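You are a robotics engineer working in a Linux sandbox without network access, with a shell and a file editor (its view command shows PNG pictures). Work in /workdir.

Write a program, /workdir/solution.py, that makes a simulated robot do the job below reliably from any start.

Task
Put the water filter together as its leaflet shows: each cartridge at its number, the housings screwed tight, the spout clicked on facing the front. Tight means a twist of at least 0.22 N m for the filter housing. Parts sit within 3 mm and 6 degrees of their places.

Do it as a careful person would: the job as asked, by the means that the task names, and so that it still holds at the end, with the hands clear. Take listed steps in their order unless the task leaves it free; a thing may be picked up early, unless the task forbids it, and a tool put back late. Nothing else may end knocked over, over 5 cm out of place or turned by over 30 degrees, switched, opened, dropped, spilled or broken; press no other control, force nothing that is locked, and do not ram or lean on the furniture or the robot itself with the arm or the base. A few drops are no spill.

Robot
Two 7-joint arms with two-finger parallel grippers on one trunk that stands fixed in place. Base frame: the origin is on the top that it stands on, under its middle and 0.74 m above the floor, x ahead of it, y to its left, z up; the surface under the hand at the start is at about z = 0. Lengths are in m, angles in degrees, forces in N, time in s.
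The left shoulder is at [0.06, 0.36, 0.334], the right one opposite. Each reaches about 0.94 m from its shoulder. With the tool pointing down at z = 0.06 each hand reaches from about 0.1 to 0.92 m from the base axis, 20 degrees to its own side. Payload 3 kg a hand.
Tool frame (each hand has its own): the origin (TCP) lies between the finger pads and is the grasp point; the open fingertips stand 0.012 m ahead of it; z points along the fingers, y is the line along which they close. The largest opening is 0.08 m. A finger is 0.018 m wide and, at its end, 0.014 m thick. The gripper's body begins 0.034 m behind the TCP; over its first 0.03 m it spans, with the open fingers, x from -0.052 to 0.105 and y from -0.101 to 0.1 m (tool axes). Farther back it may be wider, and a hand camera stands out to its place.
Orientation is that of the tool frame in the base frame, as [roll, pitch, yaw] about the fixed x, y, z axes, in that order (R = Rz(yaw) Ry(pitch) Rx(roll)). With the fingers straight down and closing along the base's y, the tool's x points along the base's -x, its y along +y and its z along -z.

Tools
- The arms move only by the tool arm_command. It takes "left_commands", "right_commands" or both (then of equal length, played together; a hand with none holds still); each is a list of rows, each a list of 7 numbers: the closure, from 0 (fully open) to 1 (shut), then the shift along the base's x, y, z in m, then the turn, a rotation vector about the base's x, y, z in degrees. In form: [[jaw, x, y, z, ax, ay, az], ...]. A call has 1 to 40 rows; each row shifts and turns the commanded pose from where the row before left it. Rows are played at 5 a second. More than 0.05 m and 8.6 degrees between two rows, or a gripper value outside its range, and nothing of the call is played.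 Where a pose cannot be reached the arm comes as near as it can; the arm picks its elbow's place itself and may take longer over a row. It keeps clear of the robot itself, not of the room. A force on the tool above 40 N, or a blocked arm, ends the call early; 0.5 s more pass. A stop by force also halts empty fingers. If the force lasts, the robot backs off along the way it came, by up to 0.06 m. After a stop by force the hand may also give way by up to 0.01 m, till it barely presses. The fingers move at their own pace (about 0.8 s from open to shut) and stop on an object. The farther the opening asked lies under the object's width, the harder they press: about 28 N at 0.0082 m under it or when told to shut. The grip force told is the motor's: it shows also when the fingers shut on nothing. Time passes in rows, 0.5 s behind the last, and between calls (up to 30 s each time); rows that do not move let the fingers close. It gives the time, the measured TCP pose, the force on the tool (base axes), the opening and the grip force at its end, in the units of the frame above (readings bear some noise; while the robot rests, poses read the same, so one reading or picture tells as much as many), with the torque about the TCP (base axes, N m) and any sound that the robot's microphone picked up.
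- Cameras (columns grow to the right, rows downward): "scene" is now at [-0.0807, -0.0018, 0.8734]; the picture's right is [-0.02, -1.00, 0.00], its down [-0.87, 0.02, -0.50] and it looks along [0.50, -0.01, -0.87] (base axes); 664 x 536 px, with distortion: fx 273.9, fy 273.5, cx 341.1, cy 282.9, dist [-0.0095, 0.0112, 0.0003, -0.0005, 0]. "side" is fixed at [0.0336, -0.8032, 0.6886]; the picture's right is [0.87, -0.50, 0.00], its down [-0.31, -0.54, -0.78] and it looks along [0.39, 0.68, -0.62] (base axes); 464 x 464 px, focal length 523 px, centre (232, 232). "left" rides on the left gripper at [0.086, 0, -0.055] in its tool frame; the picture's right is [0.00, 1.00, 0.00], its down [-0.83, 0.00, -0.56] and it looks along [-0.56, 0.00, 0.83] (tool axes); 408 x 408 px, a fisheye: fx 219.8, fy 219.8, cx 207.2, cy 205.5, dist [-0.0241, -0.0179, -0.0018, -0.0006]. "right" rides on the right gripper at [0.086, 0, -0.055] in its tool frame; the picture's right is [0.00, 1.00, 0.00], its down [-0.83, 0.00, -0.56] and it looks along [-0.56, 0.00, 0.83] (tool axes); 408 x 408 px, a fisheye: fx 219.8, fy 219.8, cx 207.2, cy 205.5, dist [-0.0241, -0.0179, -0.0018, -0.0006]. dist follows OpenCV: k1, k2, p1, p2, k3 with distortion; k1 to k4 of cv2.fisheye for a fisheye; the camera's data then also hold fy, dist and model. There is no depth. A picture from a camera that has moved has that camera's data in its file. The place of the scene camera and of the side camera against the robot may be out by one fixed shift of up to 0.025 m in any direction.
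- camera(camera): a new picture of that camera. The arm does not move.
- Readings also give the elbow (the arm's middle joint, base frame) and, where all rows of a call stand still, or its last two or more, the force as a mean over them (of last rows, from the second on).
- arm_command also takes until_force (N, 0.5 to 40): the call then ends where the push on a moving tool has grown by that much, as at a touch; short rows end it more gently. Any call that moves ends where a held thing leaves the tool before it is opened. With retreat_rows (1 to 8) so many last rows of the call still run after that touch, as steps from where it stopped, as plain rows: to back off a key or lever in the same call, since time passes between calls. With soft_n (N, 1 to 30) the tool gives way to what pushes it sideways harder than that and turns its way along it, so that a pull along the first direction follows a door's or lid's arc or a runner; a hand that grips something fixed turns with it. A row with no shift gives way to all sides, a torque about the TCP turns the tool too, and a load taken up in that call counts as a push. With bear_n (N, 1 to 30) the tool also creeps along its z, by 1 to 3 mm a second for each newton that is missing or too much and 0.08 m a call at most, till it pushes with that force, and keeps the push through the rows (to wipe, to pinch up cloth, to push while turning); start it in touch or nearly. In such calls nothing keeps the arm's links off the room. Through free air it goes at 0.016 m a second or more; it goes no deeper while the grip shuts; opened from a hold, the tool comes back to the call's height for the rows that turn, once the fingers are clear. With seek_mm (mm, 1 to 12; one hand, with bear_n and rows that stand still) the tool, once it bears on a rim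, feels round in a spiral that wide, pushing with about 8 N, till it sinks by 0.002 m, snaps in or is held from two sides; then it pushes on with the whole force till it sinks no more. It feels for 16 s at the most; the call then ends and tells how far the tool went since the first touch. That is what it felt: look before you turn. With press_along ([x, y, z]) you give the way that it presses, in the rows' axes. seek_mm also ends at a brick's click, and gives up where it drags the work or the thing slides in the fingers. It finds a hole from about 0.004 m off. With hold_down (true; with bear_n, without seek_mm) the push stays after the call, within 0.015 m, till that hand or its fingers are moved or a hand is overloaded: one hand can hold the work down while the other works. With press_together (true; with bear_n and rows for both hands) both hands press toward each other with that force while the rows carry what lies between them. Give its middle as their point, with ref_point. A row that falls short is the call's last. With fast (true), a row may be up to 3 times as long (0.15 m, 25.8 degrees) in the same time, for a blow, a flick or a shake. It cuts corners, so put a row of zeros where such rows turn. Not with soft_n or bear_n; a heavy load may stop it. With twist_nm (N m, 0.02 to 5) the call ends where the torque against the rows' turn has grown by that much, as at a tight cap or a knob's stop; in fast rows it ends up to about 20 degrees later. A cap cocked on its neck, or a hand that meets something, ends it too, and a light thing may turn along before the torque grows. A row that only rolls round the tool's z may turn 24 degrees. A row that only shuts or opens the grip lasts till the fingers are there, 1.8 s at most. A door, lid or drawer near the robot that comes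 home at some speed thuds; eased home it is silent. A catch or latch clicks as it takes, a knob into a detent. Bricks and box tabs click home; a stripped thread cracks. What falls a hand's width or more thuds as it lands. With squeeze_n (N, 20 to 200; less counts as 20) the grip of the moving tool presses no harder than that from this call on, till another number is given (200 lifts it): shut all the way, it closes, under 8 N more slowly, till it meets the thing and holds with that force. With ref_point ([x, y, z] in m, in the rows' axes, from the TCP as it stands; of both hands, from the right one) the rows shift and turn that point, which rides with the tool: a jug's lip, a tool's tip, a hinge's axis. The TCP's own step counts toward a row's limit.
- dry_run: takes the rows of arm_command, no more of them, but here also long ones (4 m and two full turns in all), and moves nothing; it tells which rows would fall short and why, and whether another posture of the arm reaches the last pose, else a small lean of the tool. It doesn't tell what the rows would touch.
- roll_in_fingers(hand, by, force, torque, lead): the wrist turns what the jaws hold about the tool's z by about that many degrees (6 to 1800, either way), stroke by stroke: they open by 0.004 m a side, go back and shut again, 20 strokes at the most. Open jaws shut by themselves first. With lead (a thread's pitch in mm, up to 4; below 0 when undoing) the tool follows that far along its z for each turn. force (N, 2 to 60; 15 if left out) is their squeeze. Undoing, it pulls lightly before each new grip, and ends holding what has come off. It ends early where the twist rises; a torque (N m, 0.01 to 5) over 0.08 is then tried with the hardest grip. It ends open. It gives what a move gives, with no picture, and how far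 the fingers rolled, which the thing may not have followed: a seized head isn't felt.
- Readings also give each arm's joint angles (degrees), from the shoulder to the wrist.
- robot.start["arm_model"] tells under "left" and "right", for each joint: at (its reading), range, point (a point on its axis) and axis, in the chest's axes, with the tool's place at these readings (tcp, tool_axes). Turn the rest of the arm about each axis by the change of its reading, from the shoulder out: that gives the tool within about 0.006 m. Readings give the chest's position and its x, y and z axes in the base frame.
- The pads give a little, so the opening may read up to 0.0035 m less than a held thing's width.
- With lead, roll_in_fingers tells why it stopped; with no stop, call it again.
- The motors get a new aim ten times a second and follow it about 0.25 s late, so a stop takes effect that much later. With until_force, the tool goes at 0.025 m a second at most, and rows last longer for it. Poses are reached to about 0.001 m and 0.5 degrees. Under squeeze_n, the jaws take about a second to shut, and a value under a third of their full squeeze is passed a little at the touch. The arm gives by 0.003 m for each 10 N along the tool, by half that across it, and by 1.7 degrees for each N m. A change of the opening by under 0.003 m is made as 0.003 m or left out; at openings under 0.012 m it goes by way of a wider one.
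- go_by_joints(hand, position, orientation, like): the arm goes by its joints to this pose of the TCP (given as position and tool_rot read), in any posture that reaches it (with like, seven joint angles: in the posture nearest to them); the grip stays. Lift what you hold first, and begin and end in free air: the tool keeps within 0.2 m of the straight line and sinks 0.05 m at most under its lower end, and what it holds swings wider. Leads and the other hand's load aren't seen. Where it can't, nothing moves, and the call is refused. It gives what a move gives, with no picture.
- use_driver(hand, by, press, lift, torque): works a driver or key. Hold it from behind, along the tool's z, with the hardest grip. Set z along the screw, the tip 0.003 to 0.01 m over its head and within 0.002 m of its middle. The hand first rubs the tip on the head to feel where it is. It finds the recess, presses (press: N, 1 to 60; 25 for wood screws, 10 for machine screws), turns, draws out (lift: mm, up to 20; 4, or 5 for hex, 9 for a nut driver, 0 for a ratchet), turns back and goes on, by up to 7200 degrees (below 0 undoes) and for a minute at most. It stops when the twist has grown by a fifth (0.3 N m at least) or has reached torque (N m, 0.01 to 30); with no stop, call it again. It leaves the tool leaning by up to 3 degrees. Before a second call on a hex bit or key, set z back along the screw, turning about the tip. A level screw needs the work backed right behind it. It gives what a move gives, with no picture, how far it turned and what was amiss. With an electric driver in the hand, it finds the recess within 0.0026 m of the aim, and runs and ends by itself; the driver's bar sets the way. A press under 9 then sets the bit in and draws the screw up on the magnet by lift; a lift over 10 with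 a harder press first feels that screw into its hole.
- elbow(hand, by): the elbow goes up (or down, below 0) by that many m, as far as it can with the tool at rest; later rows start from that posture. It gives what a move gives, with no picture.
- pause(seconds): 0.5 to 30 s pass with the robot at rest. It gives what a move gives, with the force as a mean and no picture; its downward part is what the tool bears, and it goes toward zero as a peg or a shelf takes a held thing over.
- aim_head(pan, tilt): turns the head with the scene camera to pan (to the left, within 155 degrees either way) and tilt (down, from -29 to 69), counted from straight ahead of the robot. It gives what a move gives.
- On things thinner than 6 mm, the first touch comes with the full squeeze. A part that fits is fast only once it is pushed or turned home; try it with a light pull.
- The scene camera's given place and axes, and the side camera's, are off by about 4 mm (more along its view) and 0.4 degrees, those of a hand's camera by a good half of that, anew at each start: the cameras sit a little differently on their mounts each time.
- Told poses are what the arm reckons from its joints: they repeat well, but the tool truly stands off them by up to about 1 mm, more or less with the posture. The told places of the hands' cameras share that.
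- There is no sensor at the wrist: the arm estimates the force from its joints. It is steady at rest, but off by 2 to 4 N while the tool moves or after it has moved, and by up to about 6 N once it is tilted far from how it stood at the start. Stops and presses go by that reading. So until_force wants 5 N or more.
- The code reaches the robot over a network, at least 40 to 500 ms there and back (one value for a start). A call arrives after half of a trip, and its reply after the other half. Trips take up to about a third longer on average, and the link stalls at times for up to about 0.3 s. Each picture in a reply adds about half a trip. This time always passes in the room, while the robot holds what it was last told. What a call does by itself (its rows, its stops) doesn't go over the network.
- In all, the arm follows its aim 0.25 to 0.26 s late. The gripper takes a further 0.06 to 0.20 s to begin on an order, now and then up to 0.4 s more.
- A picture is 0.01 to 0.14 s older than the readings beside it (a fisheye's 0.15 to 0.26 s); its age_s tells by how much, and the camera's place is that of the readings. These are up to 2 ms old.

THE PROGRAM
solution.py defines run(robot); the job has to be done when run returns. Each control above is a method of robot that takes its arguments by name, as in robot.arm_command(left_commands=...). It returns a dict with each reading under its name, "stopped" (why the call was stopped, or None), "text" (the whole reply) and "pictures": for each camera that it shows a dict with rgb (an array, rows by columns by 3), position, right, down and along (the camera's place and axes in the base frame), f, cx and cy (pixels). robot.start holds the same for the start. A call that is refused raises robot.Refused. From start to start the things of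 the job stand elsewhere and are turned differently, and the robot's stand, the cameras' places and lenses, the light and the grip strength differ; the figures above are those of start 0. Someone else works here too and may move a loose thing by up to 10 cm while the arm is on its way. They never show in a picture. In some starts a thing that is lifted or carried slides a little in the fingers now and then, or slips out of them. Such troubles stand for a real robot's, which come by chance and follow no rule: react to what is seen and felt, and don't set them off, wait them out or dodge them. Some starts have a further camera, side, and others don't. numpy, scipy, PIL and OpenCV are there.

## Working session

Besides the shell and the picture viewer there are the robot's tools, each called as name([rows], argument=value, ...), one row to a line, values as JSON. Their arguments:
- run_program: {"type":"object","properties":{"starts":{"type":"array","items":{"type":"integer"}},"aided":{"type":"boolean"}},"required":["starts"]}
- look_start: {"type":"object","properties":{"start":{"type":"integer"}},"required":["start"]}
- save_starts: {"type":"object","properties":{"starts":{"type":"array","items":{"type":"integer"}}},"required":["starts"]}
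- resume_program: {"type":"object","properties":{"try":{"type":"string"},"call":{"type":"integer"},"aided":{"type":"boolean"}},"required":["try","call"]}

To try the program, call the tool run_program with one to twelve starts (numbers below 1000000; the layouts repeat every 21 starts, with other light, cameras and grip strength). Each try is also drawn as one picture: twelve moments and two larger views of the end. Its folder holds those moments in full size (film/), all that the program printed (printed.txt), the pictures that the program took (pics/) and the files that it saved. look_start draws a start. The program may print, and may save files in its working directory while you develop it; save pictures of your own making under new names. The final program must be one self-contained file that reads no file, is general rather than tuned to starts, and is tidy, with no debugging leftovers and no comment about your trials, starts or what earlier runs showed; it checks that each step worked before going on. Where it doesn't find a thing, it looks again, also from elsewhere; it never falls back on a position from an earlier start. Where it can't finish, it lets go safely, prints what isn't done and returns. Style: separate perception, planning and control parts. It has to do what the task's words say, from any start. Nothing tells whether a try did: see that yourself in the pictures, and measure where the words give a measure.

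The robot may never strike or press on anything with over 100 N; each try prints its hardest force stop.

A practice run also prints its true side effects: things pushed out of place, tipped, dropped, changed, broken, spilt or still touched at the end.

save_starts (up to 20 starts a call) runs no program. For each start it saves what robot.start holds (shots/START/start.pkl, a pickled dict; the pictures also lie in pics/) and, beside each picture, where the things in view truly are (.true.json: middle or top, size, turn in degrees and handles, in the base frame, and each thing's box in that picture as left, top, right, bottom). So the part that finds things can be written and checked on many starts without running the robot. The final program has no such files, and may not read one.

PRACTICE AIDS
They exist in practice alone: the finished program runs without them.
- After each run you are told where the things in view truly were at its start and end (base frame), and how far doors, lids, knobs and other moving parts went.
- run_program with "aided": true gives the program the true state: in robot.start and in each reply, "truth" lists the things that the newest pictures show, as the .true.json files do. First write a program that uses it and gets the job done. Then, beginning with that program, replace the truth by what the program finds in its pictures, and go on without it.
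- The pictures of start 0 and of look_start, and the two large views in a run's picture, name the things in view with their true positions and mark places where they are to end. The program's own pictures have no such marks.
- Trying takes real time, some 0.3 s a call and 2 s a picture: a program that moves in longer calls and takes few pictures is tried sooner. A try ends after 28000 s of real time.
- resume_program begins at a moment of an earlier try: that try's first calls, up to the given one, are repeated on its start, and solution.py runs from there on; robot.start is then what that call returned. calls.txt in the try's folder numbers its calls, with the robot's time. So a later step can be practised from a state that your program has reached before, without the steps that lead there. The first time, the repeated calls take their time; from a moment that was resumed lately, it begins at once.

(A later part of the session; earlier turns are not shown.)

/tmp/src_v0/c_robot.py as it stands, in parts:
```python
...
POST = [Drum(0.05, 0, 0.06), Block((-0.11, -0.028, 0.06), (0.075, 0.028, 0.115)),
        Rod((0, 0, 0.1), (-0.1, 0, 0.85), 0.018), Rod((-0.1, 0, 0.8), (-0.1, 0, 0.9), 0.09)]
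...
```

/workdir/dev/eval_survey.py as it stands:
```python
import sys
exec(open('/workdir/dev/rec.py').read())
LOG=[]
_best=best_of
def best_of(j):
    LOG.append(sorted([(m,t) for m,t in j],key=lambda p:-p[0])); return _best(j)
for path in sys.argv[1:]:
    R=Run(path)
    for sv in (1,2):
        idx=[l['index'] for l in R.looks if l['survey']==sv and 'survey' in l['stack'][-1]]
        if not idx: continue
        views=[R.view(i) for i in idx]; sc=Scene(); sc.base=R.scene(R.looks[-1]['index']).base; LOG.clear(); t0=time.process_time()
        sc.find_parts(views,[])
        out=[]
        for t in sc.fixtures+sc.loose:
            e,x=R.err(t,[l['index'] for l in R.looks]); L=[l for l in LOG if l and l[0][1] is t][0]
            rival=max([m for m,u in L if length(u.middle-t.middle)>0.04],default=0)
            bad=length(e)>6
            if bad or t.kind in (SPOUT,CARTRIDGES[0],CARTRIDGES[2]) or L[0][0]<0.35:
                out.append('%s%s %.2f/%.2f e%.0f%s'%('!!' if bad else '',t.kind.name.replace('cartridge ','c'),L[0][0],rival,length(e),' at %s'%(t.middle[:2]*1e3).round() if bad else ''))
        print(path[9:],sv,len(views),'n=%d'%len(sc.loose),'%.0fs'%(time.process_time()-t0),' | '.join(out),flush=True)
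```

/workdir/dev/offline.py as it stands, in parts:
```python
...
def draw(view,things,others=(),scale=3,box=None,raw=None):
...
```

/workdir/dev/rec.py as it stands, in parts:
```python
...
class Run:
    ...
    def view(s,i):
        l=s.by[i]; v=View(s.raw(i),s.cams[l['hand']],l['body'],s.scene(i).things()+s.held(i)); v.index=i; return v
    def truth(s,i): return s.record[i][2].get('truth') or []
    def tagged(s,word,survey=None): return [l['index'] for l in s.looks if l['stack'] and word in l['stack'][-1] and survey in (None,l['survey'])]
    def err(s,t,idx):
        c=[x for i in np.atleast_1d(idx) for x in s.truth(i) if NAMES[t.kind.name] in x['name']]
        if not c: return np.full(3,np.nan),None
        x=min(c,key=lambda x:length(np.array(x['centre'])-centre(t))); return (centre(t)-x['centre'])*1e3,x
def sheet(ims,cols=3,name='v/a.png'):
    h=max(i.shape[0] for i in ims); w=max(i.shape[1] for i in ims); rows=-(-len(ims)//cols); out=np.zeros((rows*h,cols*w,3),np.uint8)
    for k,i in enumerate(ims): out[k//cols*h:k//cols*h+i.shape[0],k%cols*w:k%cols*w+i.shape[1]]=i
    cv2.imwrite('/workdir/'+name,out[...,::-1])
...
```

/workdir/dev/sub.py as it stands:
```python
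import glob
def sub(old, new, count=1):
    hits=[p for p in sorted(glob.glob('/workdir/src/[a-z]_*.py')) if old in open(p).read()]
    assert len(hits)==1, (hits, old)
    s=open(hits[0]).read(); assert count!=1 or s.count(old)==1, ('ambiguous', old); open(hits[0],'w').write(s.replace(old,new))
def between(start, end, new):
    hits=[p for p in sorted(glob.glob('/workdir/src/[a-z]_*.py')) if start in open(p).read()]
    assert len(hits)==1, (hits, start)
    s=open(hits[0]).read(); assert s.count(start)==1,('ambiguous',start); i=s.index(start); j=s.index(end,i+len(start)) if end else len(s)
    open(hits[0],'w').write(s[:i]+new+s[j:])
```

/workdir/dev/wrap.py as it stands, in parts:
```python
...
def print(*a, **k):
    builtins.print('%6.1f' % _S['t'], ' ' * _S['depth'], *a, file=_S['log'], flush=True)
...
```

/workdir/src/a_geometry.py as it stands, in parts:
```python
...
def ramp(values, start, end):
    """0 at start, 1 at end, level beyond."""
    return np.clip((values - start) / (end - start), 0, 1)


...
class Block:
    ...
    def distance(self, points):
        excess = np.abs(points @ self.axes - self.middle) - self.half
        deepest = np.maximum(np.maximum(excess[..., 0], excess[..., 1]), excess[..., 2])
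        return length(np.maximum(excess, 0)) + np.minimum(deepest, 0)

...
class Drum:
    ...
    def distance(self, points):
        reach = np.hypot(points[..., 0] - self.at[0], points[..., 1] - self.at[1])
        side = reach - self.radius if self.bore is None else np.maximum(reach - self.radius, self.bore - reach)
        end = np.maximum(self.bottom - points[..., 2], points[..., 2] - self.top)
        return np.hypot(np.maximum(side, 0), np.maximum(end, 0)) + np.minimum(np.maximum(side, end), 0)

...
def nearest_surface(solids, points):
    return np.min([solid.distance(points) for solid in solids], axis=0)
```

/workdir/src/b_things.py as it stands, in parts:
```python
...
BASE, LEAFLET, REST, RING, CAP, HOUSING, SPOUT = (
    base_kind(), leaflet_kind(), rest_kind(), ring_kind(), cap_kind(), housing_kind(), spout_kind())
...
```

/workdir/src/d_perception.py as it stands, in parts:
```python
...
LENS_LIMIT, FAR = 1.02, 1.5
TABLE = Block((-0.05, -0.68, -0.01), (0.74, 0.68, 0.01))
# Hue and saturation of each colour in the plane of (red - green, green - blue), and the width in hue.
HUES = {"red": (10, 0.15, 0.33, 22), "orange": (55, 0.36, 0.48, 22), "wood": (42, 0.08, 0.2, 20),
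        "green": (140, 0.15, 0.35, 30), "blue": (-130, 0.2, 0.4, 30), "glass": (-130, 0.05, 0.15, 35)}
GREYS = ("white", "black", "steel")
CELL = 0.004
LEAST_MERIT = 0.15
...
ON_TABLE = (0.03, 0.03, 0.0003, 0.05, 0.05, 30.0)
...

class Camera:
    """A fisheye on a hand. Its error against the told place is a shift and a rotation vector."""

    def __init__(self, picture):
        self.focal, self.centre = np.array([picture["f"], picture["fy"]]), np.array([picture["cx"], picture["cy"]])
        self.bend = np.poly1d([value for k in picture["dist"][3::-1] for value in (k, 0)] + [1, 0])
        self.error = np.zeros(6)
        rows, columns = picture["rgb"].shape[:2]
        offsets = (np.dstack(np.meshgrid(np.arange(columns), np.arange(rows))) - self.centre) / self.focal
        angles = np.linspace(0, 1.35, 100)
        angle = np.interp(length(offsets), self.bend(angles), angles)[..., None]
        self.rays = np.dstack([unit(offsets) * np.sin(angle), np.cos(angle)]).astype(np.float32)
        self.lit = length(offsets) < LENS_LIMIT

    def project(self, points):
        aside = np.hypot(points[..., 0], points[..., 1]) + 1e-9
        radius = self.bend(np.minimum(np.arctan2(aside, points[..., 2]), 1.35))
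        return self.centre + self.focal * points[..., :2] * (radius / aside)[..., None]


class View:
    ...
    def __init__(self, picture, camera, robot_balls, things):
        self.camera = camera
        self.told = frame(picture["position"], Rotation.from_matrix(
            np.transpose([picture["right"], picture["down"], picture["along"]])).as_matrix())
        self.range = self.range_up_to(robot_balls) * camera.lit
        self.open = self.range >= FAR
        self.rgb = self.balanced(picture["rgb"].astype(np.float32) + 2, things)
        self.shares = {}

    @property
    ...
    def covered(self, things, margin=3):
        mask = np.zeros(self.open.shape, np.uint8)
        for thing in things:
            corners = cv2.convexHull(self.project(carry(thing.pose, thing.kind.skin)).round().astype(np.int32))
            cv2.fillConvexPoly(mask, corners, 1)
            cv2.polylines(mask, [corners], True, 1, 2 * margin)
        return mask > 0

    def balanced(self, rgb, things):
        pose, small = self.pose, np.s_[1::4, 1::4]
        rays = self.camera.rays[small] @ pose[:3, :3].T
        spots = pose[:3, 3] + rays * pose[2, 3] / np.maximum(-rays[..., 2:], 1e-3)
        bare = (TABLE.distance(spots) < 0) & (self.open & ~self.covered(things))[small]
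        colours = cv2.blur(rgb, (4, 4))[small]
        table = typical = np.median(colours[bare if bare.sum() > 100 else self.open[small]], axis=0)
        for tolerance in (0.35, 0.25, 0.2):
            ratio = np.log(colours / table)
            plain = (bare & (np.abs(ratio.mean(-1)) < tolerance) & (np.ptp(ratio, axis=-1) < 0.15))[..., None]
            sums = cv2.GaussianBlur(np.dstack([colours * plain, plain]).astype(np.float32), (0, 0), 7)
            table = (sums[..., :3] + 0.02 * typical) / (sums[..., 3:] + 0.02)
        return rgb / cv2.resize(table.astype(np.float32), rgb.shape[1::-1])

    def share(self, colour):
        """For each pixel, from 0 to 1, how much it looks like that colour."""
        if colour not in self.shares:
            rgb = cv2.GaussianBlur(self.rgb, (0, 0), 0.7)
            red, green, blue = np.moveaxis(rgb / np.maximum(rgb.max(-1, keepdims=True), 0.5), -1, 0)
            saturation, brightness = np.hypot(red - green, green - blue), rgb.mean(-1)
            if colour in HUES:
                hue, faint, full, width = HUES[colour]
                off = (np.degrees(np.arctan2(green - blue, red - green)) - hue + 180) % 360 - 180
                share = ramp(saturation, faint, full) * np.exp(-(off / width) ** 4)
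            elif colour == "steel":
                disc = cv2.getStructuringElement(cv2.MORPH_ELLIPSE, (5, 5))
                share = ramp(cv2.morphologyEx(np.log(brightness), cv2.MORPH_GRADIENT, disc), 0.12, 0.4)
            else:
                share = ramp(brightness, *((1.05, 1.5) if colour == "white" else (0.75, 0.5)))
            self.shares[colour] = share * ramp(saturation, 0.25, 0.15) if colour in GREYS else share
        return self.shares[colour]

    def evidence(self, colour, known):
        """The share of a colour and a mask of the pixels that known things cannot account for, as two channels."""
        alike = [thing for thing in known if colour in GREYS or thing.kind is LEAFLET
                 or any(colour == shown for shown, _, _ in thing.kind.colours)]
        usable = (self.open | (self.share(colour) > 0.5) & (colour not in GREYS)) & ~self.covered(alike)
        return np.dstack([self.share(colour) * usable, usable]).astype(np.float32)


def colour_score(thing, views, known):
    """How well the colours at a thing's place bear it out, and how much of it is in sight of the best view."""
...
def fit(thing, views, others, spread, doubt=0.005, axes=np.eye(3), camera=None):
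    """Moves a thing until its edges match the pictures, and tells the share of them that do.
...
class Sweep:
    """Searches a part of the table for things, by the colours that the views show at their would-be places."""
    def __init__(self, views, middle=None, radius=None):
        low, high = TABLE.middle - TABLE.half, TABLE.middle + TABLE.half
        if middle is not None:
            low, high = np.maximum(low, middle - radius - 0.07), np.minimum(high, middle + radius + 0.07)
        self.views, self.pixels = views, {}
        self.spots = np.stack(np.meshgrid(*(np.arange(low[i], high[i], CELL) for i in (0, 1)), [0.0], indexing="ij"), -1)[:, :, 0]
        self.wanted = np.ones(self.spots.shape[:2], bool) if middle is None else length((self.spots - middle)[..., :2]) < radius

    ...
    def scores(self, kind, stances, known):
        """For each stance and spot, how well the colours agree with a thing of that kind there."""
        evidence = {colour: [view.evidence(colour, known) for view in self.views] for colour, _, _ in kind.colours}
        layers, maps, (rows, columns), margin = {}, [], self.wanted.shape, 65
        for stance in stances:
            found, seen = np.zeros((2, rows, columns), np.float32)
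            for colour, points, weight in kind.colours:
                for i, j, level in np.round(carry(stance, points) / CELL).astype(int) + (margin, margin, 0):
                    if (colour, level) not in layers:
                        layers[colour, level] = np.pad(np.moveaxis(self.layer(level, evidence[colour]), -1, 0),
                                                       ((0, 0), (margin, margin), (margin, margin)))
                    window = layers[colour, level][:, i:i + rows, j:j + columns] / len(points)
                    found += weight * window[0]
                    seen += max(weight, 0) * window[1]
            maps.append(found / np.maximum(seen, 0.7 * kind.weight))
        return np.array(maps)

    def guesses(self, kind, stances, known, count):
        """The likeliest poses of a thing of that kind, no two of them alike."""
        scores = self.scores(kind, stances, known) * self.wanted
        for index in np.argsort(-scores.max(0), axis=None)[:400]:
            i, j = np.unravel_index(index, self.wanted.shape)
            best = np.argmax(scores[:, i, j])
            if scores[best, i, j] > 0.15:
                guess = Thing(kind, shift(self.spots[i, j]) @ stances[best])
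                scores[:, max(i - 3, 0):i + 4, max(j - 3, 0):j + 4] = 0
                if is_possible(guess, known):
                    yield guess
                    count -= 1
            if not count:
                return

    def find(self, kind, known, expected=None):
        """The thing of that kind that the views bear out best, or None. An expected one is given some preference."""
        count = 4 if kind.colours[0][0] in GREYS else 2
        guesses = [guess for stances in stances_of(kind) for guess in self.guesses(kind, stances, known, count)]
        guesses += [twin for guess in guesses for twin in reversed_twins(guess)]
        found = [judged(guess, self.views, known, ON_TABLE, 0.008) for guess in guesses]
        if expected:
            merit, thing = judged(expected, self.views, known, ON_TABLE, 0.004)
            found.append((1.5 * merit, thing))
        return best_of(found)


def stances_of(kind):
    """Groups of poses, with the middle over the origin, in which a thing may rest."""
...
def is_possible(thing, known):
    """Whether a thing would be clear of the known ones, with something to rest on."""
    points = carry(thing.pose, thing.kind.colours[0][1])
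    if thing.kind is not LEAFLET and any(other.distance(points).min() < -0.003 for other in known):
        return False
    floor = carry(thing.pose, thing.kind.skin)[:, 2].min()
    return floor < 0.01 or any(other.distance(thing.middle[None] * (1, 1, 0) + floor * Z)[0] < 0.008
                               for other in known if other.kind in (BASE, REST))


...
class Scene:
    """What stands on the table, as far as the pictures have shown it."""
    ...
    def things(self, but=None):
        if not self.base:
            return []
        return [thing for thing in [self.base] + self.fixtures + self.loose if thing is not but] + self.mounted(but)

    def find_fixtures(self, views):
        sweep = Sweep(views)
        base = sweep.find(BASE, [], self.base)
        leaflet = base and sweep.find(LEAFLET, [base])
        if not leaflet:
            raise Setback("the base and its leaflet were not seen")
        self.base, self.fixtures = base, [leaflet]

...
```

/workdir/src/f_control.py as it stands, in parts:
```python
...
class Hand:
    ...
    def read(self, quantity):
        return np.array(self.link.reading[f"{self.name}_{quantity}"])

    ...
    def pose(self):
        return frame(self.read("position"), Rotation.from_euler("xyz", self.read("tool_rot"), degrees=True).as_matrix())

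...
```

View /workdir/v/a.png

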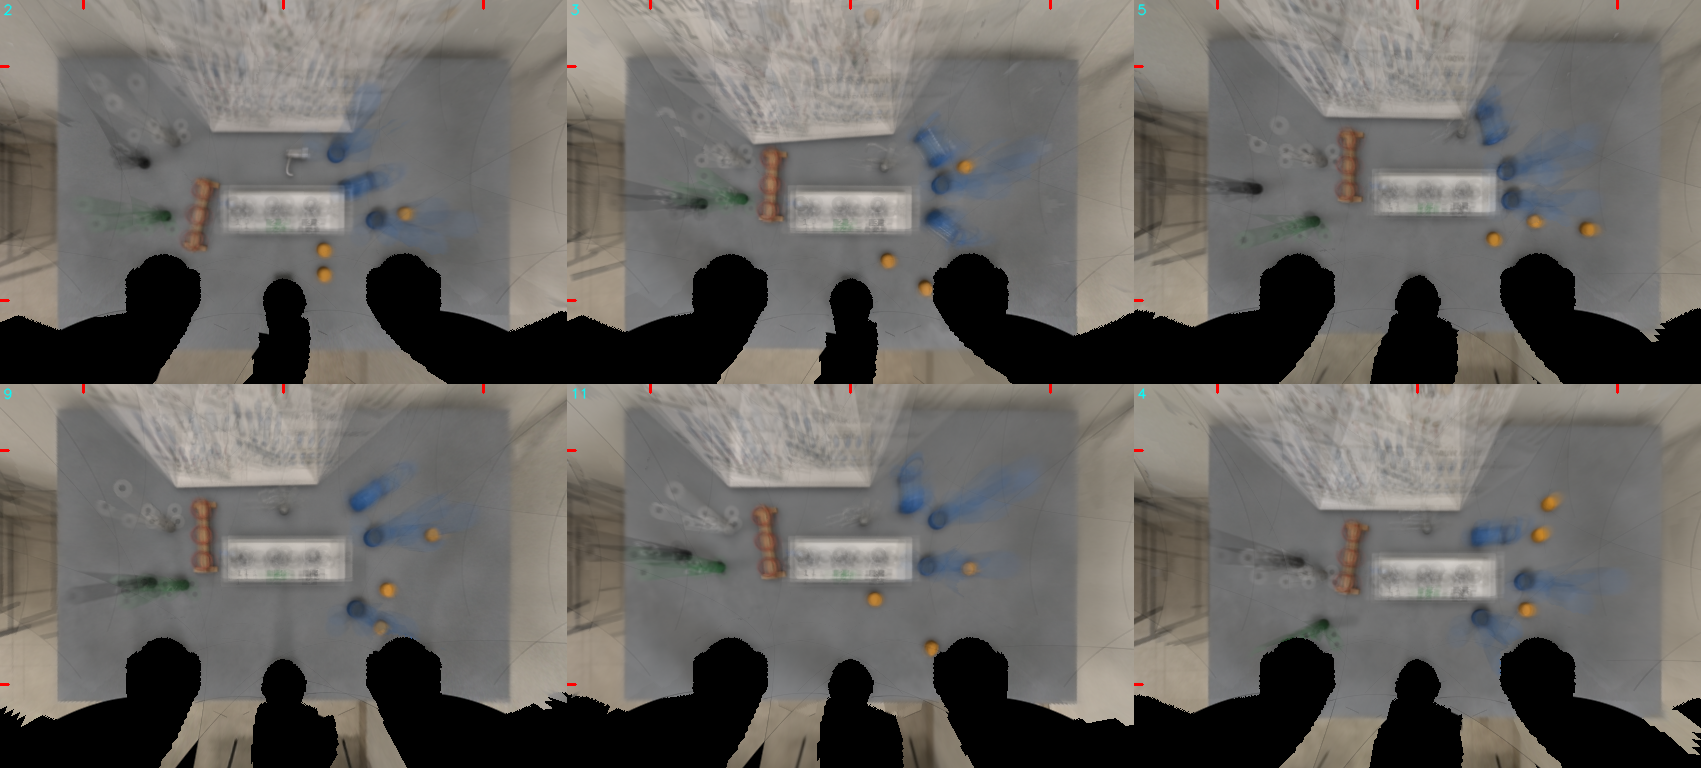

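```bash
cd /workdir && cat > /tmp/p.py <<'EOF'
exec(open('/workdir/dev/sub.py').read())
sub('''TABLE = Block((-0.05, -0.68, -0.01), (0.74, 0.68, 0.01))
''','''WORK_AREA = Block((-0.1, -0.76, -0.01), (0.8, 0.72, 0.01))
TABLE_AROUND_BASE = Block((-0.4, -0.67, -0.01), (0.43, 0.62, 0.01))
''')
sub('''class Camera:
''','''def on_table(spots, known):
    """Which spots of the table's plane lie on the table; the first of the known things is the base."""
    return TABLE_AROUND_BASE.distance(spots - (known[0].pose[:3, 3] if known else WORK_AREA.middle)) < 0


class Camera:
''')
sub('''        self.open = self.range >= FAR
''','''        self.open = self.range >= FAR
        rays = camera.rays @ self.pose[:3, :3].T
        self.ground = self.pose[:3, 3] + rays * self.pose[2, 3] / np.maximum(-rays[..., 2:], 1e-3)
''')
sub('''        pose, small = self.pose, np.s_[1::4, 1::4]
        rays = self.camera.rays[small] @ pose[:3, :3].T
        spots = pose[:3, 3] + rays * pose[2, 3] / np.maximum(-rays[..., 2:], 1e-3)
        bare = (TABLE.distance(spots) < 0) & (self.open & ~self.covered(things))[small]
''','''        small = np.s_[1::4, 1::4]
        bare = on_table(self.ground[small], things) & (self.open & ~self.covered(things))[small]
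''')
sub('''        usable = (self.open | (self.share(colour) > 0.5) & (colour not in GREYS)) & ~self.covered(alike)
''','''        usable = self.open | (self.share(colour) > 0.5) if colour in VIVID else self.open & on_table(self.ground, known)
        usable &= ~self.covered(alike)
''')
sub('''GREYS = ("white", "black", "steel")
''','''VIVID, GREYS = ("red", "orange", "green", "blue", "glass"), ("white", "black", "steel")
''')
sub("low, high = TABLE.middle - TABLE.half, TABLE.middle + TABLE.half","low, high = WORK_AREA.middle - WORK_AREA.half, WORK_AREA.middle + WORK_AREA.half")
sub("scores = self.scores(kind, stances, known) * self.wanted","scores = self.scores(kind, stances, known) * (self.wanted & on_table(self.spots, known))")
sub("any(other.distance(points).min() < -0.003 for other in known):","nearest_surface(known + POST, points).min() < -0.003:")
EOF
python /tmp/p.py; export OPENBLAS_NUM_THREADS=1; (timeout 550 python dev/eval_survey.py runs/022_start{1,2,3,4,5,7} > /tmp/a.txt 2>&1 &  timeout 550 python dev/eval_survey.py runs/022_start{9,11,12,13,15} > /tmp/b.txt 2>&1; wait); cat /tmp/a.txt /tmp/b.txt
```

```text
start1 1 10 n=13 28s rest 0.26/0.15 e2 | c3 0.54/0.13 e1 | c1 0.45/0.03 e1 | !!spout 0.33/0.00 e7 at [433.  60.]
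start1 2 4 n=13 13s c3 0.60/0.19 e1 | c1 0.54/0.09 e1 | !!spout 0.35/0.24 e10 at [431.  62.]
start2 1 10 n=13 28s rest 0.31/0.08 e1 | c3 0.59/0.16 e1 | c1 0.41/0.04 e1 | spout 0.38/0.18 e3
start2 2 4 n=13 13s c3 0.64/0.26 e1 | c1 0.35/0.10 e1 | spout 0.37/0.21 e6
start3 1 10 n=10 27s c3 0.52/0.14 e3 | c1 0.45/0.02 e1 | spout 0.34/0.09 e1
start3 2 4 n=13 12s c3 0.69/0.27 e1 | c1 0.52/0.10 e1 | spout 0.40/0.12 e2
start4 1 10 n=13 28s rest 0.32/0.18 e0 | c3 0.51/0.14 e1 | c1 0.39/0.00 e0 | spout 0.30/0.11 e1
start4 2 4 n=13 13s c3 0.54/0.16 e2 | c1 0.42/0.07 e1 | spout 0.46/0.13 e2
start5 1 10 n=13 29s c3 0.61/0.22 e2 | c1 0.40/0.02 e1 | spout 0.40/0.20 e1
start5 2 4 n=13 14s c3 0.67/0.27 e2 | c1 0.43/0.07 e1 | spout 0.41/0.26 e2
start7 1 9 n=13 26s rest 0.31/0.06 e1 | c3 0.56/0.19 e2 | c1 0.44/0.02 e1 | spout 0.32/0.13 e1
start7 2 4 n=13 13s c3 0.62/0.35 e1 | c1 0.54/0.14 e1 | spout 0.39/0.14 e2
start9 1 10 n=13 27s rest 0.35/0.00 e1 | c3 0.61/0.17 e1 | c1 0.40/0.04 e1 | spout 0.30/0.09 e1
start9 2 4 n=13 13s c3 0.83/0.21 e2 | c1 0.45/0.06 e1 | spout 0.45/0.17 e1
start11 1 10 n=13 28s rest 0.34/0.06 e2 | c3 0.51/0.29 e1 | c1 0.42/0.07 e1 | spout 0.32/0.11 e1
start11 2 4 n=13 13s c3 0.50/0.21 e1 | c1 0.49/0.13 e1 | spout 0.39/0.12 e1
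start12 1 10 n=13 29s rest 0.35/0.00 e2 | c3 0.57/0.15 e2 | c1 0.36/0.03 e2 | spout 0.33/0.17 e3
start12 2 4 n=13 13s c3 0.66/0.16 e2 | c1 0.59/0.07 e2 | spout 0.40/0.23 e3
start13 1 10 n=13 27s rest 0.30/0.16 e2 | c3 0.53/0.16 e2 | c1 0.37/0.02 e1 | spout 0.32/0.09 e1
start13 2 4 n=13 13s c3 0.65/0.29 e2 | c1 0.54/0.08 e1 | spout 0.41/0.16 e3
start15 1 10 n=13 28s rest 0.33/0.05 e1 | c3 0.60/0.21 e2 | c1 0.48/0.01 e1 | spout 0.35/0.17 e1
start15 2 4 n=13 14s c3 0.75/0.26 e2 | c1 0.53/0.05 e1 | spout 0.37/0.18 e4
```

```bash
cd /workdir && cat > /tmp/p.py <<'EOF'
exec(open('/workdir/dev/sub.py').read())
sub('''    return TABLE_AROUND_BASE.distance(spots - (known[0].pose[:3, 3] if known else WORK_AREA.middle)) < 0
''','''    x, y, _ = TABLE_AROUND_BASE.middle + (known[0].pose[:3, 3] if known else WORK_AREA.middle)
    return (np.abs(spots[..., 0] - x) < TABLE_AROUND_BASE.half[0]) & (np.abs(spots[..., 1] - y) < TABLE_AROUND_BASE.half[1])
''')
EOF
python /tmp/p.py; cat > /tmp/t.py <<'EOF'
exec(open('/workdir/dev/rec.py').read())
R=Run('runs/022_start3'); idx=R.tagged('survey',1); views=[R.view(i) for i in idx]; sc=Scene(); sc.find_fixtures(views)
sw=Sweep(views); known=sc.things()
print([ (x['name'],x['centre'],x['yaw']) for x in R.truth(idx[1]) if 'rest' in x['name']], known[1].pose[:3,3])
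S=sw.scores(REST,stances_of(REST)[0],known); k=np.unravel_index(S.argmax(),S.shape); print(S.max(),sw.spots[k[1:]],k[0]*4-90)
ims=[]
for g in sw.guesses(REST,stances_of(REST)[0],known,3):
    t,s=fit(g,views,known,ON_TABLE,0.008); print(g.middle,t.middle,s,colour_score(t,views,known),R.err(t,idx)[0])
    if not ims:
        ims=[draw(v,[t],known,2,(t.middle,110)) for v in views[1:4]]
        ims+=[cv2.resize(np.dstack([v.evidence('wood',known)[...,0]*255,v.share('red')*255,v.evidence('wood',known)[...,1]*100]).astype(np.uint8),(440,440)) for v in views[1:4]]
sheet(ims,3)
EOF
OPENBLAS_NUM_THREADS=1 timeout 300 python /tmp/t.py
```

```text
[('seal rest', [0.341, 0.231, 0.009], -93.0)] [0.484 0.081 0.001]
0.9505504 [-0.016 -0.28   0.   ] 34
[-0.016 -0.28   0.009] [-0.025 -0.261  0.009] 0.17299301745565557 (np.float32(0.4455342), np.float64(0.35987874636283285)) [-366.4   -492.231   -0.014]
[-0.012 -0.296  0.009] [-0.02  -0.27   0.009] 0.20998995069088175 (np.float32(0.48271057), np.float64(0.3451640330828153)) [-360.701 -500.732   -0.008]
[-0.032 -0.276  0.009] [-0.029 -0.254  0.009] 0.1485597338618367 (np.float32(0.33954647), np.float64(0.4969244851515843)) [-370.116 -485.152   -0.004]
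```

View /workdir/v/a.png

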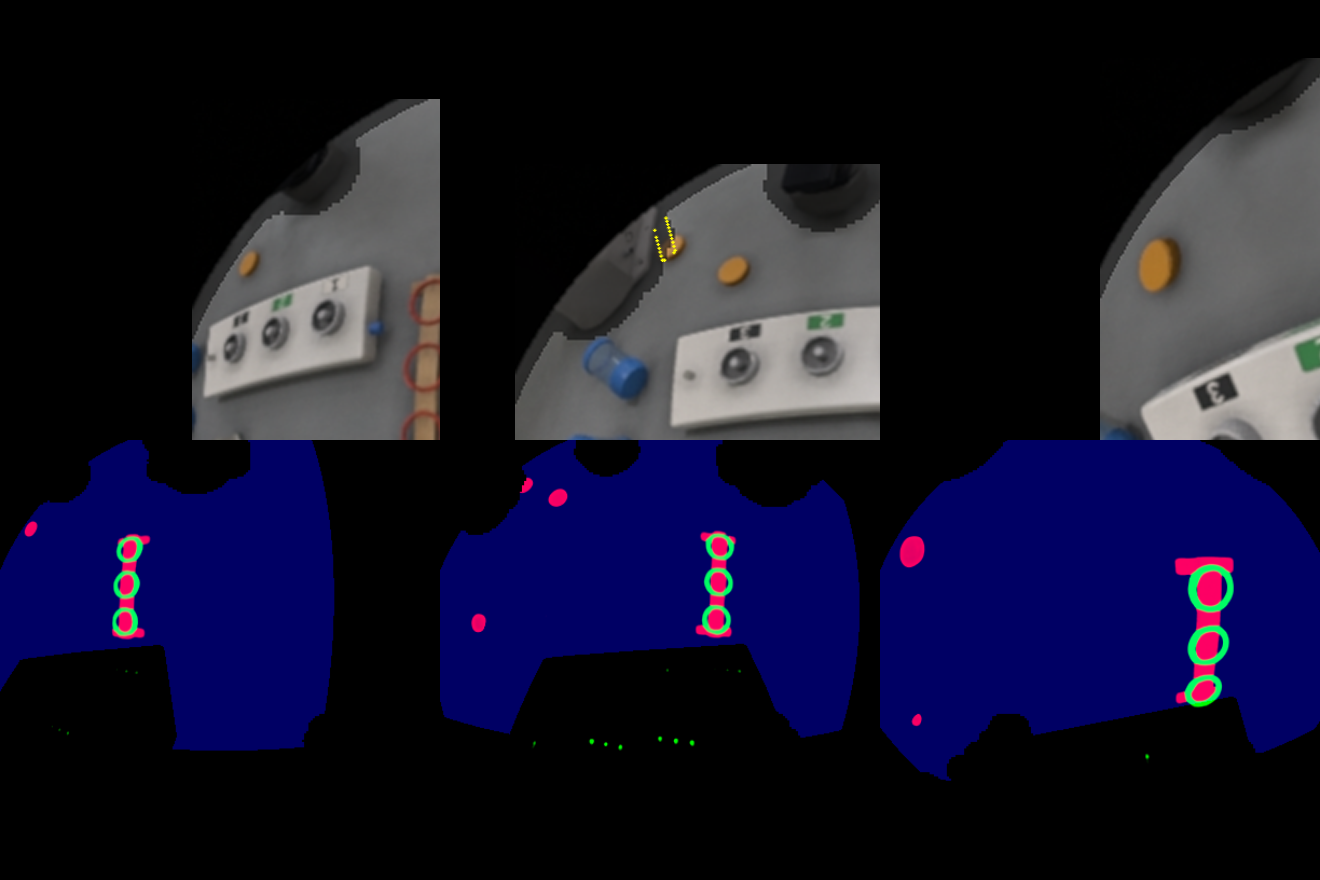

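```bash
cd /workdir && cat > /tmp/p.py <<'EOF'
exec(open('/workdir/dev/sub.py').read())
sub("maps.append(found / np.maximum(seen, 0.7 * kind.weight))","maps.append(found / np.maximum(seen, 0.7 * kind.weight * np.sqrt(len(self.views))))")
sub('''            self.shares[colour] = share * ramp(saturation, 0.25, 0.15) if colour in GREYS else share
''','''            self.shares[colour] = share * ramp(saturation, *PALE[colour]) if colour in PALE else share
''')
sub('''VIVID, GREYS = ("red", "orange", "green", "blue", "glass"), ("white", "black", "steel")
''','''# The saturations between which a pale colour fades out.
PALE = {"white": (0.25, 0.15), "black": (0.25, 0.15), "steel": (0.25, 0.15), "wood": (0.56, 0.44)}
''')
sub('''        alike = [thing for thing in known if colour in GREYS or thing.kind is LEAFLET''','''        alike = [thing for thing in known if colour in PALE or thing.kind is LEAFLET''')
sub("usable = self.open | (self.share(colour) > 0.5) if colour in VIVID else self.open & on_table(self.ground, known)",
    "usable = self.open & on_table(self.ground, known) if colour in PALE else self.open | (self.share(colour) > 0.5)")
sub("count = 4 if kind.colours[0][0] in GREYS else 2","count = 4 if kind.colours[0][0] in PALE else 2")
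EOF
python /tmp/p.py; export OPENBLAS_NUM_THREADS=1; (timeout 550 python dev/eval_survey.py runs/022_start{1,2,3,4,5,7} > /tmp/a.txt 2>&1 &  timeout 550 python dev/eval_survey.py runs/022_start{9,11,12,13,15} > /tmp/b.txt 2>&1; wait); cat /tmp/a.txt /tmp/b.txt | cut -c1-130
```

```text
start1 1 10 n=13 20s rest 0.26/0.15 e2 | c3 0.54/0.13 e1 | c1 0.45/0.06 e1 | !!spout 0.33/0.00 e7 at [433.  60.]
start1 2 4 n=13 9s rest 0.35/0.18 e1 | c3 0.60/0.19 e1 | c1 0.54/0.09 e1 | !!spout 0.35/0.24 e10 at [431.  62.]
start2 1 10 n=13 19s rest 0.31/0.16 e1 | c3 0.59/0.16 e1 | c1 0.41/0.06 e1 | spout 0.38/0.18 e3
start2 2 4 n=13 9s c3 0.64/0.26 e1 | c1 0.35/0.10 e1 | spout 0.37/0.21 e6
start3 1 10 n=13 19s c3 0.52/0.14 e3 | c1 0.45/0.02 e1 | spout 0.34/0.09 e1
start3 2 4 n=13 9s c3 0.69/0.27 e1 | c1 0.52/0.10 e1 | spout 0.40/0.12 e2
start4 1 10 n=13 19s rest 0.32/0.18 e0 | c3 0.51/0.14 e1 | c1 0.39/0.05 e0 | spout 0.30/0.11 e1
start4 2 4 n=13 9s c3 0.54/0.16 e2 | c1 0.42/0.07 e1 | spout 0.46/0.13 e2
start5 1 10 n=13 19s c3 0.61/0.22 e2 | c1 0.40/0.03 e1 | spout 0.40/0.20 e1
start5 2 4 n=13 9s c3 0.67/0.27 e2 | c1 0.43/0.07 e1 | spout 0.41/0.26 e2
start7 1 9 n=13 17s rest 0.31/0.06 e1 | c3 0.56/0.19 e2 | c1 0.44/0.02 e1 | spout 0.32/0.13 e1
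start7 2 4 n=13 9s c3 0.62/0.35 e1 | c1 0.54/0.14 e1 | spout 0.39/0.14 e2
start9 1 10 n=13 20s rest 0.35/0.16 e1 | c3 0.61/0.17 e1 | c1 0.40/0.03 e1 | spout 0.30/0.12 e1
start9 2 4 n=13 9s c3 0.83/0.21 e2 | c1 0.45/0.06 e1 | spout 0.45/0.17 e1
start11 1 10 n=13 19s rest 0.34/0.14 e2 | c3 0.51/0.29 e1 | c1 0.42/0.07 e1 | spout 0.32/0.08 e1
start11 2 4 n=13 9s c3 0.50/0.21 e1 | c1 0.49/0.13 e1 | spout 0.39/0.12 e1
start12 1 10 n=13 20s rest 0.35/0.12 e2 | c3 0.57/0.15 e2 | c1 0.36/0.04 e2 | spout 0.33/0.17 e3
start12 2 4 n=13 9s c3 0.66/0.16 e2 | c1 0.59/0.07 e2 | spout 0.40/0.23 e3
start13 1 10 n=13 19s rest 0.30/0.16 e2 | c3 0.53/0.16 e2 | c1 0.37/0.02 e1 | spout 0.32/0.11 e1
start13 2 4 n=13 9s c3 0.65/0.29 e2 | c1 0.54/0.08 e1 | spout 0.41/0.16 e3
start15 1 10 n=13 20s rest 0.33/0.14 e1 | c3 0.60/0.21 e2 | c1 0.48/0.04 e1 | spout 0.35/0.18 e1
start15 2 4 n=13 9s c3 0.75/0.26 e2 | c1 0.53/0.05 e1 | spout 0.37/0.18 e4
```

```bash
cd /workdir && sed -n '/complete ring 2/,/complete ring 3/p' runs/021_start0/log.txt | cut -c1-230 | head -90
```

```text
 109.6  > complete ring 2
 109.6   = next_pick <left [422.3 147.2  30.5] tilt 0 yaw -45 cost 244 q [ 13.  -7.  17. 152.   4.  35. -17.]> (2.8s)
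 109.6   > pick_up <left [422.3 147.2  30.5] tilt 0 yaw -45 cost 244 q [ 13.  -7.  17. 152.   4.  35. -17.]>
 114.3    . #57 arm l 1 x [0. 0. 0. 0. 0. 0.]  -> [391.1  15.1 161.7] [178.7  -1.6 104.6] F [ 0.1 -0.1  0.7] Mz -0.15 gap 14.3 0.1  
 115.7    . #58 go_ l   -> [422.6 147.1 180.7] [-179.9   -0.1  135.2] F [0.5 0.  0.7] Mz 0.09 gap 14.3 0.1  
 115.7    . #60 cam l
 115.7    = track ring at [438.7 164.2  20.6] lean 0.0 | err [-1.3  0.2 -0.4] true tilt 0 (0.1s)
 119.0    . #61 arm l 10 x [  -0.5    0.5 -110.1    0.    -0.1   -0.2]  -> [422.5 147.3  70.8] [-180.    -0.2  135. ] F [ 0.5 -0.7  0.2] Mz -0.05 gap 14.3 0.1  
 119.0    . #62 cam l
 119.0    = track ring at [438.6 164.4  20.7] lean 0.0 | err [-1.4  0.4 -0.3] true tilt 0 (0.1s)
 121.2    . #63 arm l 6 x [ -0.5   0.5 -33.1  -0.1  -0.1  -0.1]  -> [421.9 147.7  38.1] [179.7   0.2 134.9] F [-0.7  0.4  0.7] Mz 0.07 gap 14.3 0.1  
 124.3    . #64 arm l 13 x [  0.   0. -12.   0.   0.   0.] {'until_force': 5} -> [422.  147.6  30.2] [179.7   0.2 134.9] F [-0.2 -1.3  0.7] Mz 0.04 gap 14.3 0.0 STOP stopped in row 12 (left hand): the force on the tool changed by 
 125.2    . #65 arm l 1 x [-0.   0.1  0.6 -0.1  0.3  0. ]  -> [422.1 147.6  30.3] [-179.6    0.2  134.9] F [-0.2 -0.2  0.3] Mz 0.17 gap 14.3 0.0  
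 126.1    . #66 arm l 1 x [-0.1  0.1  0.6  0.3 -0.1  0. ]  -> [422.3 147.7  31.3] [-180.    -0.2  134.9] F [ 0.  -0.4 -0.2] Mz -0.06 gap 14.3 0.1  
 127.4    . #67 arm l 1 x [0. 0. 0. 0. 0. 0.] {'squeeze_n': 20} -> [422.3 147.6  31.3] [-180.    -0.2  134.9] F [-0.1 -0.4 -0.2] Mz -0.03 gap 4.9 27.4  
 130.1    . #68 arm l 10 x [ -0.  -0. 150.   0.   0.   0.]  -> [421.4 148.1 181.6] [-180.    -0.2  134.9] F [0.7 0.2 0. ] Mz -0.01 gap 4.9 17.2  
 130.1    . #69 cam l
 130.1    = check_load in tool [-0.1 23.3 12.4] [ 0.9 -1.7] ring at [438.  164.5 169.2] lean 1.9 | err [-0.   0.5 -1.8] true tilt 0 (0.1s)
 130.1   = next_place <left [349.4 -66.2  79. ] tilt 2 yaw -120 cost 159 q [ 33.   8.  22. 132.  -5.  42. -61.]> True (0.1s)
 130.1   > insert ring 2 <left [349.4 -66.2  79. ] tilt 2 yaw -120 cost 159 q [ 33.   8.  22. 132.  -5.  42. -61.]>
 132.4    . #70 go_ l   -> [349.5 -66.3 185.7] [-178.4   -1.    60. ] F [1.4 0.8 0.5] Mz -0.07 gap 5.1 17.2  
 132.4    . #72 cam l
 132.4    = check_load in tool [-1.3 23.1 13. ] [ 0.8 -2.4] ring at [368.7 -78.6 172. ] lean 0.8 | err [-0.3 -0.6 -2. ] true tilt 2 (0.1s)
 132.4    = track_base base at [369.1 -93.1  29.4] lean 0.0 yaw -0.0 | err [-0.9 -0.1 -0.6] true tilt 0 yaw 0.0 (0.0s)
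 135.4    . #73 arm l 8 x [  0.6   0.6 -89.8   0.2   0.8  -0. ]  -> [350.4 -65.3  95.8] [-177.4   -0.5   60. ] F [-0.5 -1.1 -0.2] Mz 0.1 gap 5.1 16.8  
 135.4    . #74 cam l
 135.4    = check_load in tool [-1.6 22.9 12.9] [ 1.2 -2.2] ring at [369.  -77.7  81.9] lean 0.8 | err [-1.  -0.7 -2.1] true tilt 3 (0.1s)
 135.4    = track_base base at [368.7 -92.7  29.2] lean 0.0 yaw -0.0 | err [-1.3  0.3 -0.8] true tilt 0 yaw 0.0 (0.0s)
 137.2    . #75 arm l 4 x [ -0.4   0.1 -19.8   0.4  -0.7   0. ]  -> [349.8 -65.9  76. ] [-177.9   -1.5   60. ] F [-0.8 -0.4  0.3] Mz 0.07 gap 5.1 17.2  
 138.2    . #76 arm l 1 x [ 0.2  0.6 -0.  -0.2  0.2  0. ]  -> [350.4 -64.6  76.3] [-177.6   -1.3   60.1] F [ 0.3 -0.3  0.8] Mz -0.01 gap 4.9 17.0  
 139.1    . #77 arm l 1 x [-0.3 -0.5 -0.2 -0.2 -0.1 -0.1]  -> [350.3 -65.5  75.9] [-177.5   -1.2   60.1] F [ 0.5 -0.5  0.4] Mz -0.01 gap 5.1 17.0  
 140.0    . #78 arm l 1 x [-0.2  0.3  0.1 -0.1 -0.2 -0.1]  -> [349.5 -65.4  76.2] [-178.    -1.1   59.7] F [ 0.3 -0.2  0.2] Mz -0.03 gap 5.1 17.3  
 140.8    . #79 arm l 1 x [ 0.4  0.2 -0.2  0.1  0.1  0.2]  -> [350.7 -64.3  75.9] [-178.    -1.1   59.8] F [ 0.1 -1.1 -0.8] Mz 0.02 gap 5.1 17.1  
 141.9    . #80 arm l 1 x [0. 0. 0. 0. 0. 0.]  -> [350.7 -64.4  75.9] [-178.    -1.1   60.3] F [ 0.2 -0.7  0.2] Mz 0.05 gap 10.0 0.1  
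 143.3    . #81 arm l 4 x [ 1.8 -2.9 86.1  0.   0.   0. ]  -> [352.3 -66.8 162.2] [-178.    -1.1   60.3] F [ 0.8 -0.1 -0.5] Mz -0.2 gap 10.0 0.0  
 143.3   > secure ring 2
 143.3    . #82 cam l
 143.3    = track_base base at [369.2 -92.7  29.2] lean 0.0 yaw 0.0 | err [-0.8  0.3 -0.8] true tilt 0 yaw 0.0 (0.0s)
 143.3    = inspect off [-0.3  0.7  7.6] ring at [368.8 -76.8  47.4] lean 20.6 | err [-1.2 -0.8 -2.6] true tilt 20 (0.2s)
 143.3    > smooth ring 2 ring at [-0.3  0.7 10.1] lean 20.7 | err [-370.3  -11.3  -30.9] true tilt 0 0
 146.4     . #83 go_ l   -> [369.7 -78.  159.5] [-179.8    0.2   -8.3] F [0.4 0.  0.7] Mz -0.14 gap 10.0 0.1  
 147.9     . #85 arm l 1 x [0. 0. 0. 0. 0. 0.]  -> [369.7 -78.  159.4] [-179.8    0.2   -8.2] F [0.4 0.1 0.8] Mz -0.13 gap 45.1 0.0  
 150.2     . #86 arm l 7 x [ -0.5   0.5 -80.2  -0.2  -0.2  -0. ]  -> [368.7 -76.3  79.1] [179.9  -0.3  -8.2] F [-0.5  0.3  1.9] Mz -0.04 gap 45.1 0.1  
 151.1     . #87 arm l 1 x [ 0.4 -1.   0.1  0.1  0.2 -0. ]  -> [370.2 -77.5  78.7] [179.8   0.2  -8.1] F [0.5 0.2 0.4] Mz -0.09 gap 45.1 0.2  
 151.9     . #88 arm l 1 x [-0.8 -0.   0.4  0.1 -0.2 -0.1]  -> [368.1 -77.7  79.8] [179.8   0.   -8.3] F [ 0.7 -0.3 -0.2] Mz -0.18 gap 45.1 0.0  
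 152.8     . #89 arm l 1 x [ 0.9  0.1 -0.5  0.2 -0.   0. ]  -> [369.2 -78.   78.3] [-179.6    0.1   -8.3] F [-0.8 -0.1  1.1] Mz -0.1 gap 45.1 0.1  
 153.7     . #90 arm l 1 x [-0.   0.4  0.7 -0.3 -0.   0. ]  -> [369.3 -77.7  79.7] [179.8   0.   -8.3] F [-1.1  0.2 -0.6] Mz -0.23 gap 45.1 0.1  
 154.9     . #91 arm l 3 x [  0.   0.  -7.  -0.  -0. -12.] {'until_force': 14} -> [369.3 -77.3  73. ] [179.9  -0.3 -20.4] F [-0.5  1.2  0.6] Mz -0.07 gap 45.1 0.1  
 156.6     . #92 arm l 5 x [ 0.   0.  -7.  -0.1  0.1 24. ] {'until_force': 14} -> [369.4 -78.5  66.2] [179.4  -0.1   3.7] F [-1.8 -4.2  1.7] Mz -0.12 gap 45.7 2.0  
 158.2     . #93 arm l 5 x [  0.    0.   -7.    0.1  -0.2 -24. ] {'until_force': 14} -> [369.6 -78.3  60.2] [179.9  -0.7 -20.1] F [-0.1 -3.6  2.1] Mz 0.02 gap 45.7 2.2  
 159.5     . #94 arm l 3 x [ 0.   0.  -4.5 -0.1  0.1 12. ] {'until_force': 14} -> [370.7 -78.6  57.8] [179.9  -0.5  -8.4] F [-0.1 -3.5  6.8] Mz -0.19 gap 45.6 1.3  
 161.2     . #95 arm l 5 x [ -0.9   0.3 104.2   0.    0.    0. ]  -> [368.2 -76.6 158.7] [179.8  -0.4  -8.4] F [-0.4  0.4  0.2] Mz -0.11 gap 45.1 0.0  
 161.2    . #96 cam l
 161.2    = track_base base at [369.2 -92.5  29.2] lean 0.0 yaw -0.1 | err [-0.8  0.5 -0.8] true tilt 0 yaw 0.0 (0.1s)
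 161.2    = inspect off [-0.   1.6 10. ] ring at [369.2 -75.7  49.8] lean 19.6 | err [-0.8  0.3 -0.2] true tilt 21 (0.2s)
 161.2    > smooth ring 2 ring at [-0.   1.6 12.5] lean 19.7 | err [-370.   -11.4  -28.5] true tilt 0 1
 163.0     . #98 arm l 1 x [0. 0. 0. 0. 0. 0.]  -> [368.2 -76.7 158.2] [179.8  -0.3  -8.4] F [-0.4  0.4  0. ] Mz -0.11 gap 36.0 0.1  
 165.1     . #99 arm l 7 x [  1.   -0.6 -79.    0.2   0.3  -0.9]  -> [368.6 -77.9  78.5] [-180.    -0.2   -9.3] F [-0.4  0.5  0.6] Mz -0.08 gap 36.0 0.0  
 166.0     . #100 arm l 1 x [0.5 0.5 0.6 0.  0.2 0. ]  -> [369.8 -76.6  79.6] [179.9   0.3  -9.3] F [ 0.  -0.4 -0.3] Mz -0.13 gap 36.0 0.0  
 166.8     . #101 arm l 1 x [-0.5 -0.6 -0.3  0.  -0.2  0. ]  -> [369.7 -77.7  79.6] [179.9  -0.2  -9.3] F [-0.7 -0.3  1.4] Mz -0.22 gap 36.0 0.1  
 167.7     . #102 arm l 1 x [-0.4  0.3 -0.3  0.1  0.1  0. ]  -> [368.5 -77.6  79.7] [179.9  -0.2  -9.3] F [-0.7  0.6  1.3] Mz -0.19 gap 36.0 0.1  
 168.6     . #103 arm l 1 x [ 0.5  0.2 -0.4  0.1  0.1  0. ]  -> [368.6 -76.5  78.5] [179.9   0.3  -9.3] F [ 0.4 -0.7  1.2] Mz -0.1 gap 36.0 0.1  
 170.7     . #104 arm l 7 x [  0.   0. -13.   0.   0.   0.] {'until_force': 6} -> [369.1 -77.5  70.6] [179.9   0.3  -9.3] F [-0.1 -0.2  1. ] Mz -0.08 gap 36.0 0.0 STOP stopped in row 7 (left hand): the force on the tool changed by
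 171.9     . #105 arm l 1 x [0. 0. 0. 0. 0. 0.]  -> [369.2 -77.   70.8] [179.9   0.3  -9.3] F [-0.2 -0.3  1.1] Mz -0.08 gap 46.1 0.1  
 173.2     . #106 arm l 3 x [  0.    0.   -7.   -0.1  -0.  -12. ] {'until_force': 14} -> [369.9 -78.3  65.7] [179.8  -0.2 -21.1] F [ 1.3 -1.3  3.9] Mz 0.04 gap 46.2 0.4  
 175.2     . #107 arm l 5 x [ 0.   0.  -7.  -0.   0.1 24. ] {'until_force': 14} -> [369.7 -79.7  60.1] [179.9   0.1   1. ] F [ 0.6 -0.1 -0.5] Mz -0.01 gap 46.6 2.1 STOP stopped in row 5 (left hand): the force on the tool changed b
 176.8     . #108 arm l 5 x [  0.2   0.2 101.9   0.    0.    0. ]  -> [369.4 -79.1 162.7] [179.9   0.1   1.1] F [ 0.4 -0.7 -0.9] Mz -0.23 gap 46.1 0.1  
 176.8    . #109 cam l
 176.8    = track_base base at [369.5 -92.5  29.3] lean 0.0 yaw -0.1 | err [-0.5  0.5 -0.7] true tilt 0 yaw 0.0 (0.1s)
 176.8    = inspect off [-0.4  0.3  5.8] ring at [369.  -77.   45.6] lean 6.0 | err [-1.   0.  -1.4] true tilt 10 (0.2s)
 176.8    > smooth ring 2 ring at [-0.4  0.3  8.3] lean 6.0 | err [-370.4  -12.7  -32.7] true tilt 0 2
 178.6     . #110 go_ l   -> [370.1 -77.2 159.6] [179.9   0.   -9.5] F [ 0.4 -0.1  1.3] Mz -0.1 gap 46.1 0.0  
 180.8     . #112 arm l 7 x [ -0.6  -0.1 -80.3   0.1  -0.    0.1]  -> [369.2 -77.6  78.8] [-180.     0.1   -9.4] F [-0.1  0.5  0.7] Mz 0.01 gap 46.1 0.0  
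 181.7     . #113 arm l 1 x [ 0.2  0.2  0.4 -0.  -0.1 -0. ]  -> [369.2 -77.5  79.1] [179.9   0.   -9.4] F [-0.1  0.4  0.5] Mz 0.02 gap 46.1 0.1  
 182.9     . #114 arm l 3 x [  0.   0.  -7.  -0.  -0. -12.] {'until_force': 14} -> [369.4 -77.2  72.6] [180.    0.  -21.3] F [ 0.6 -0.4 -0.1] Mz 0.05 gap 46.1 0.0  
 184.8     . #115 arm l 5 x [ 0.  0. -7.  0.  0. 24.] {'until_force': 14} -> [369.3 -77.   65.8] [179.9   0.    2.5] F [-0.5  0.4  0.9] Mz -0.23 gap 46.1 0.2  
 186.4     . #116 arm l 5 x [  0.   0.  -7.   0.  -0. -24.] {'until_force': 14} -> [368.9 -77.4  58.6] [180.    0.  -21.4] F [-0.4  0.9  0.4] Mz -0.07 gap 46.1 0.0  
 187.7     . #117 arm l 3 x [ 0.   0.  -2.8  0.   0.  12. ] {'until_force': 14} -> [369.2 -76.8  56.3] [-180.     0.1   -9.3] F [-0.1  1.  -0.4] Mz -0.04 gap 46.1 0.1  
 189.3     . #118 arm l 5 x [  0.2  -0.  105.7   0.    0.    0. ]  -> [368.9 -76.3 161.4] [-180.     0.    -9.4] F [-0.1  0.2  0.8] Mz -0.2 gap 46.1 0.1  
 189.3    . #119 cam l
 189.3    = track_base base at [369.6 -92.3  29.2] lean 0.0 yaw -0.0 | err [-0.4  0.7 -0.8] true tilt 0 yaw 0.0 (0.1s)
 189.3    = inspect off [ 0.1 -0.1 -0.2] ring at [369.7 -77.2  39.5] lean 3.2 | err [-0.3  0.8 -1.5] true tilt 0 (0.2s)
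 189.3  > complete ring 3
```

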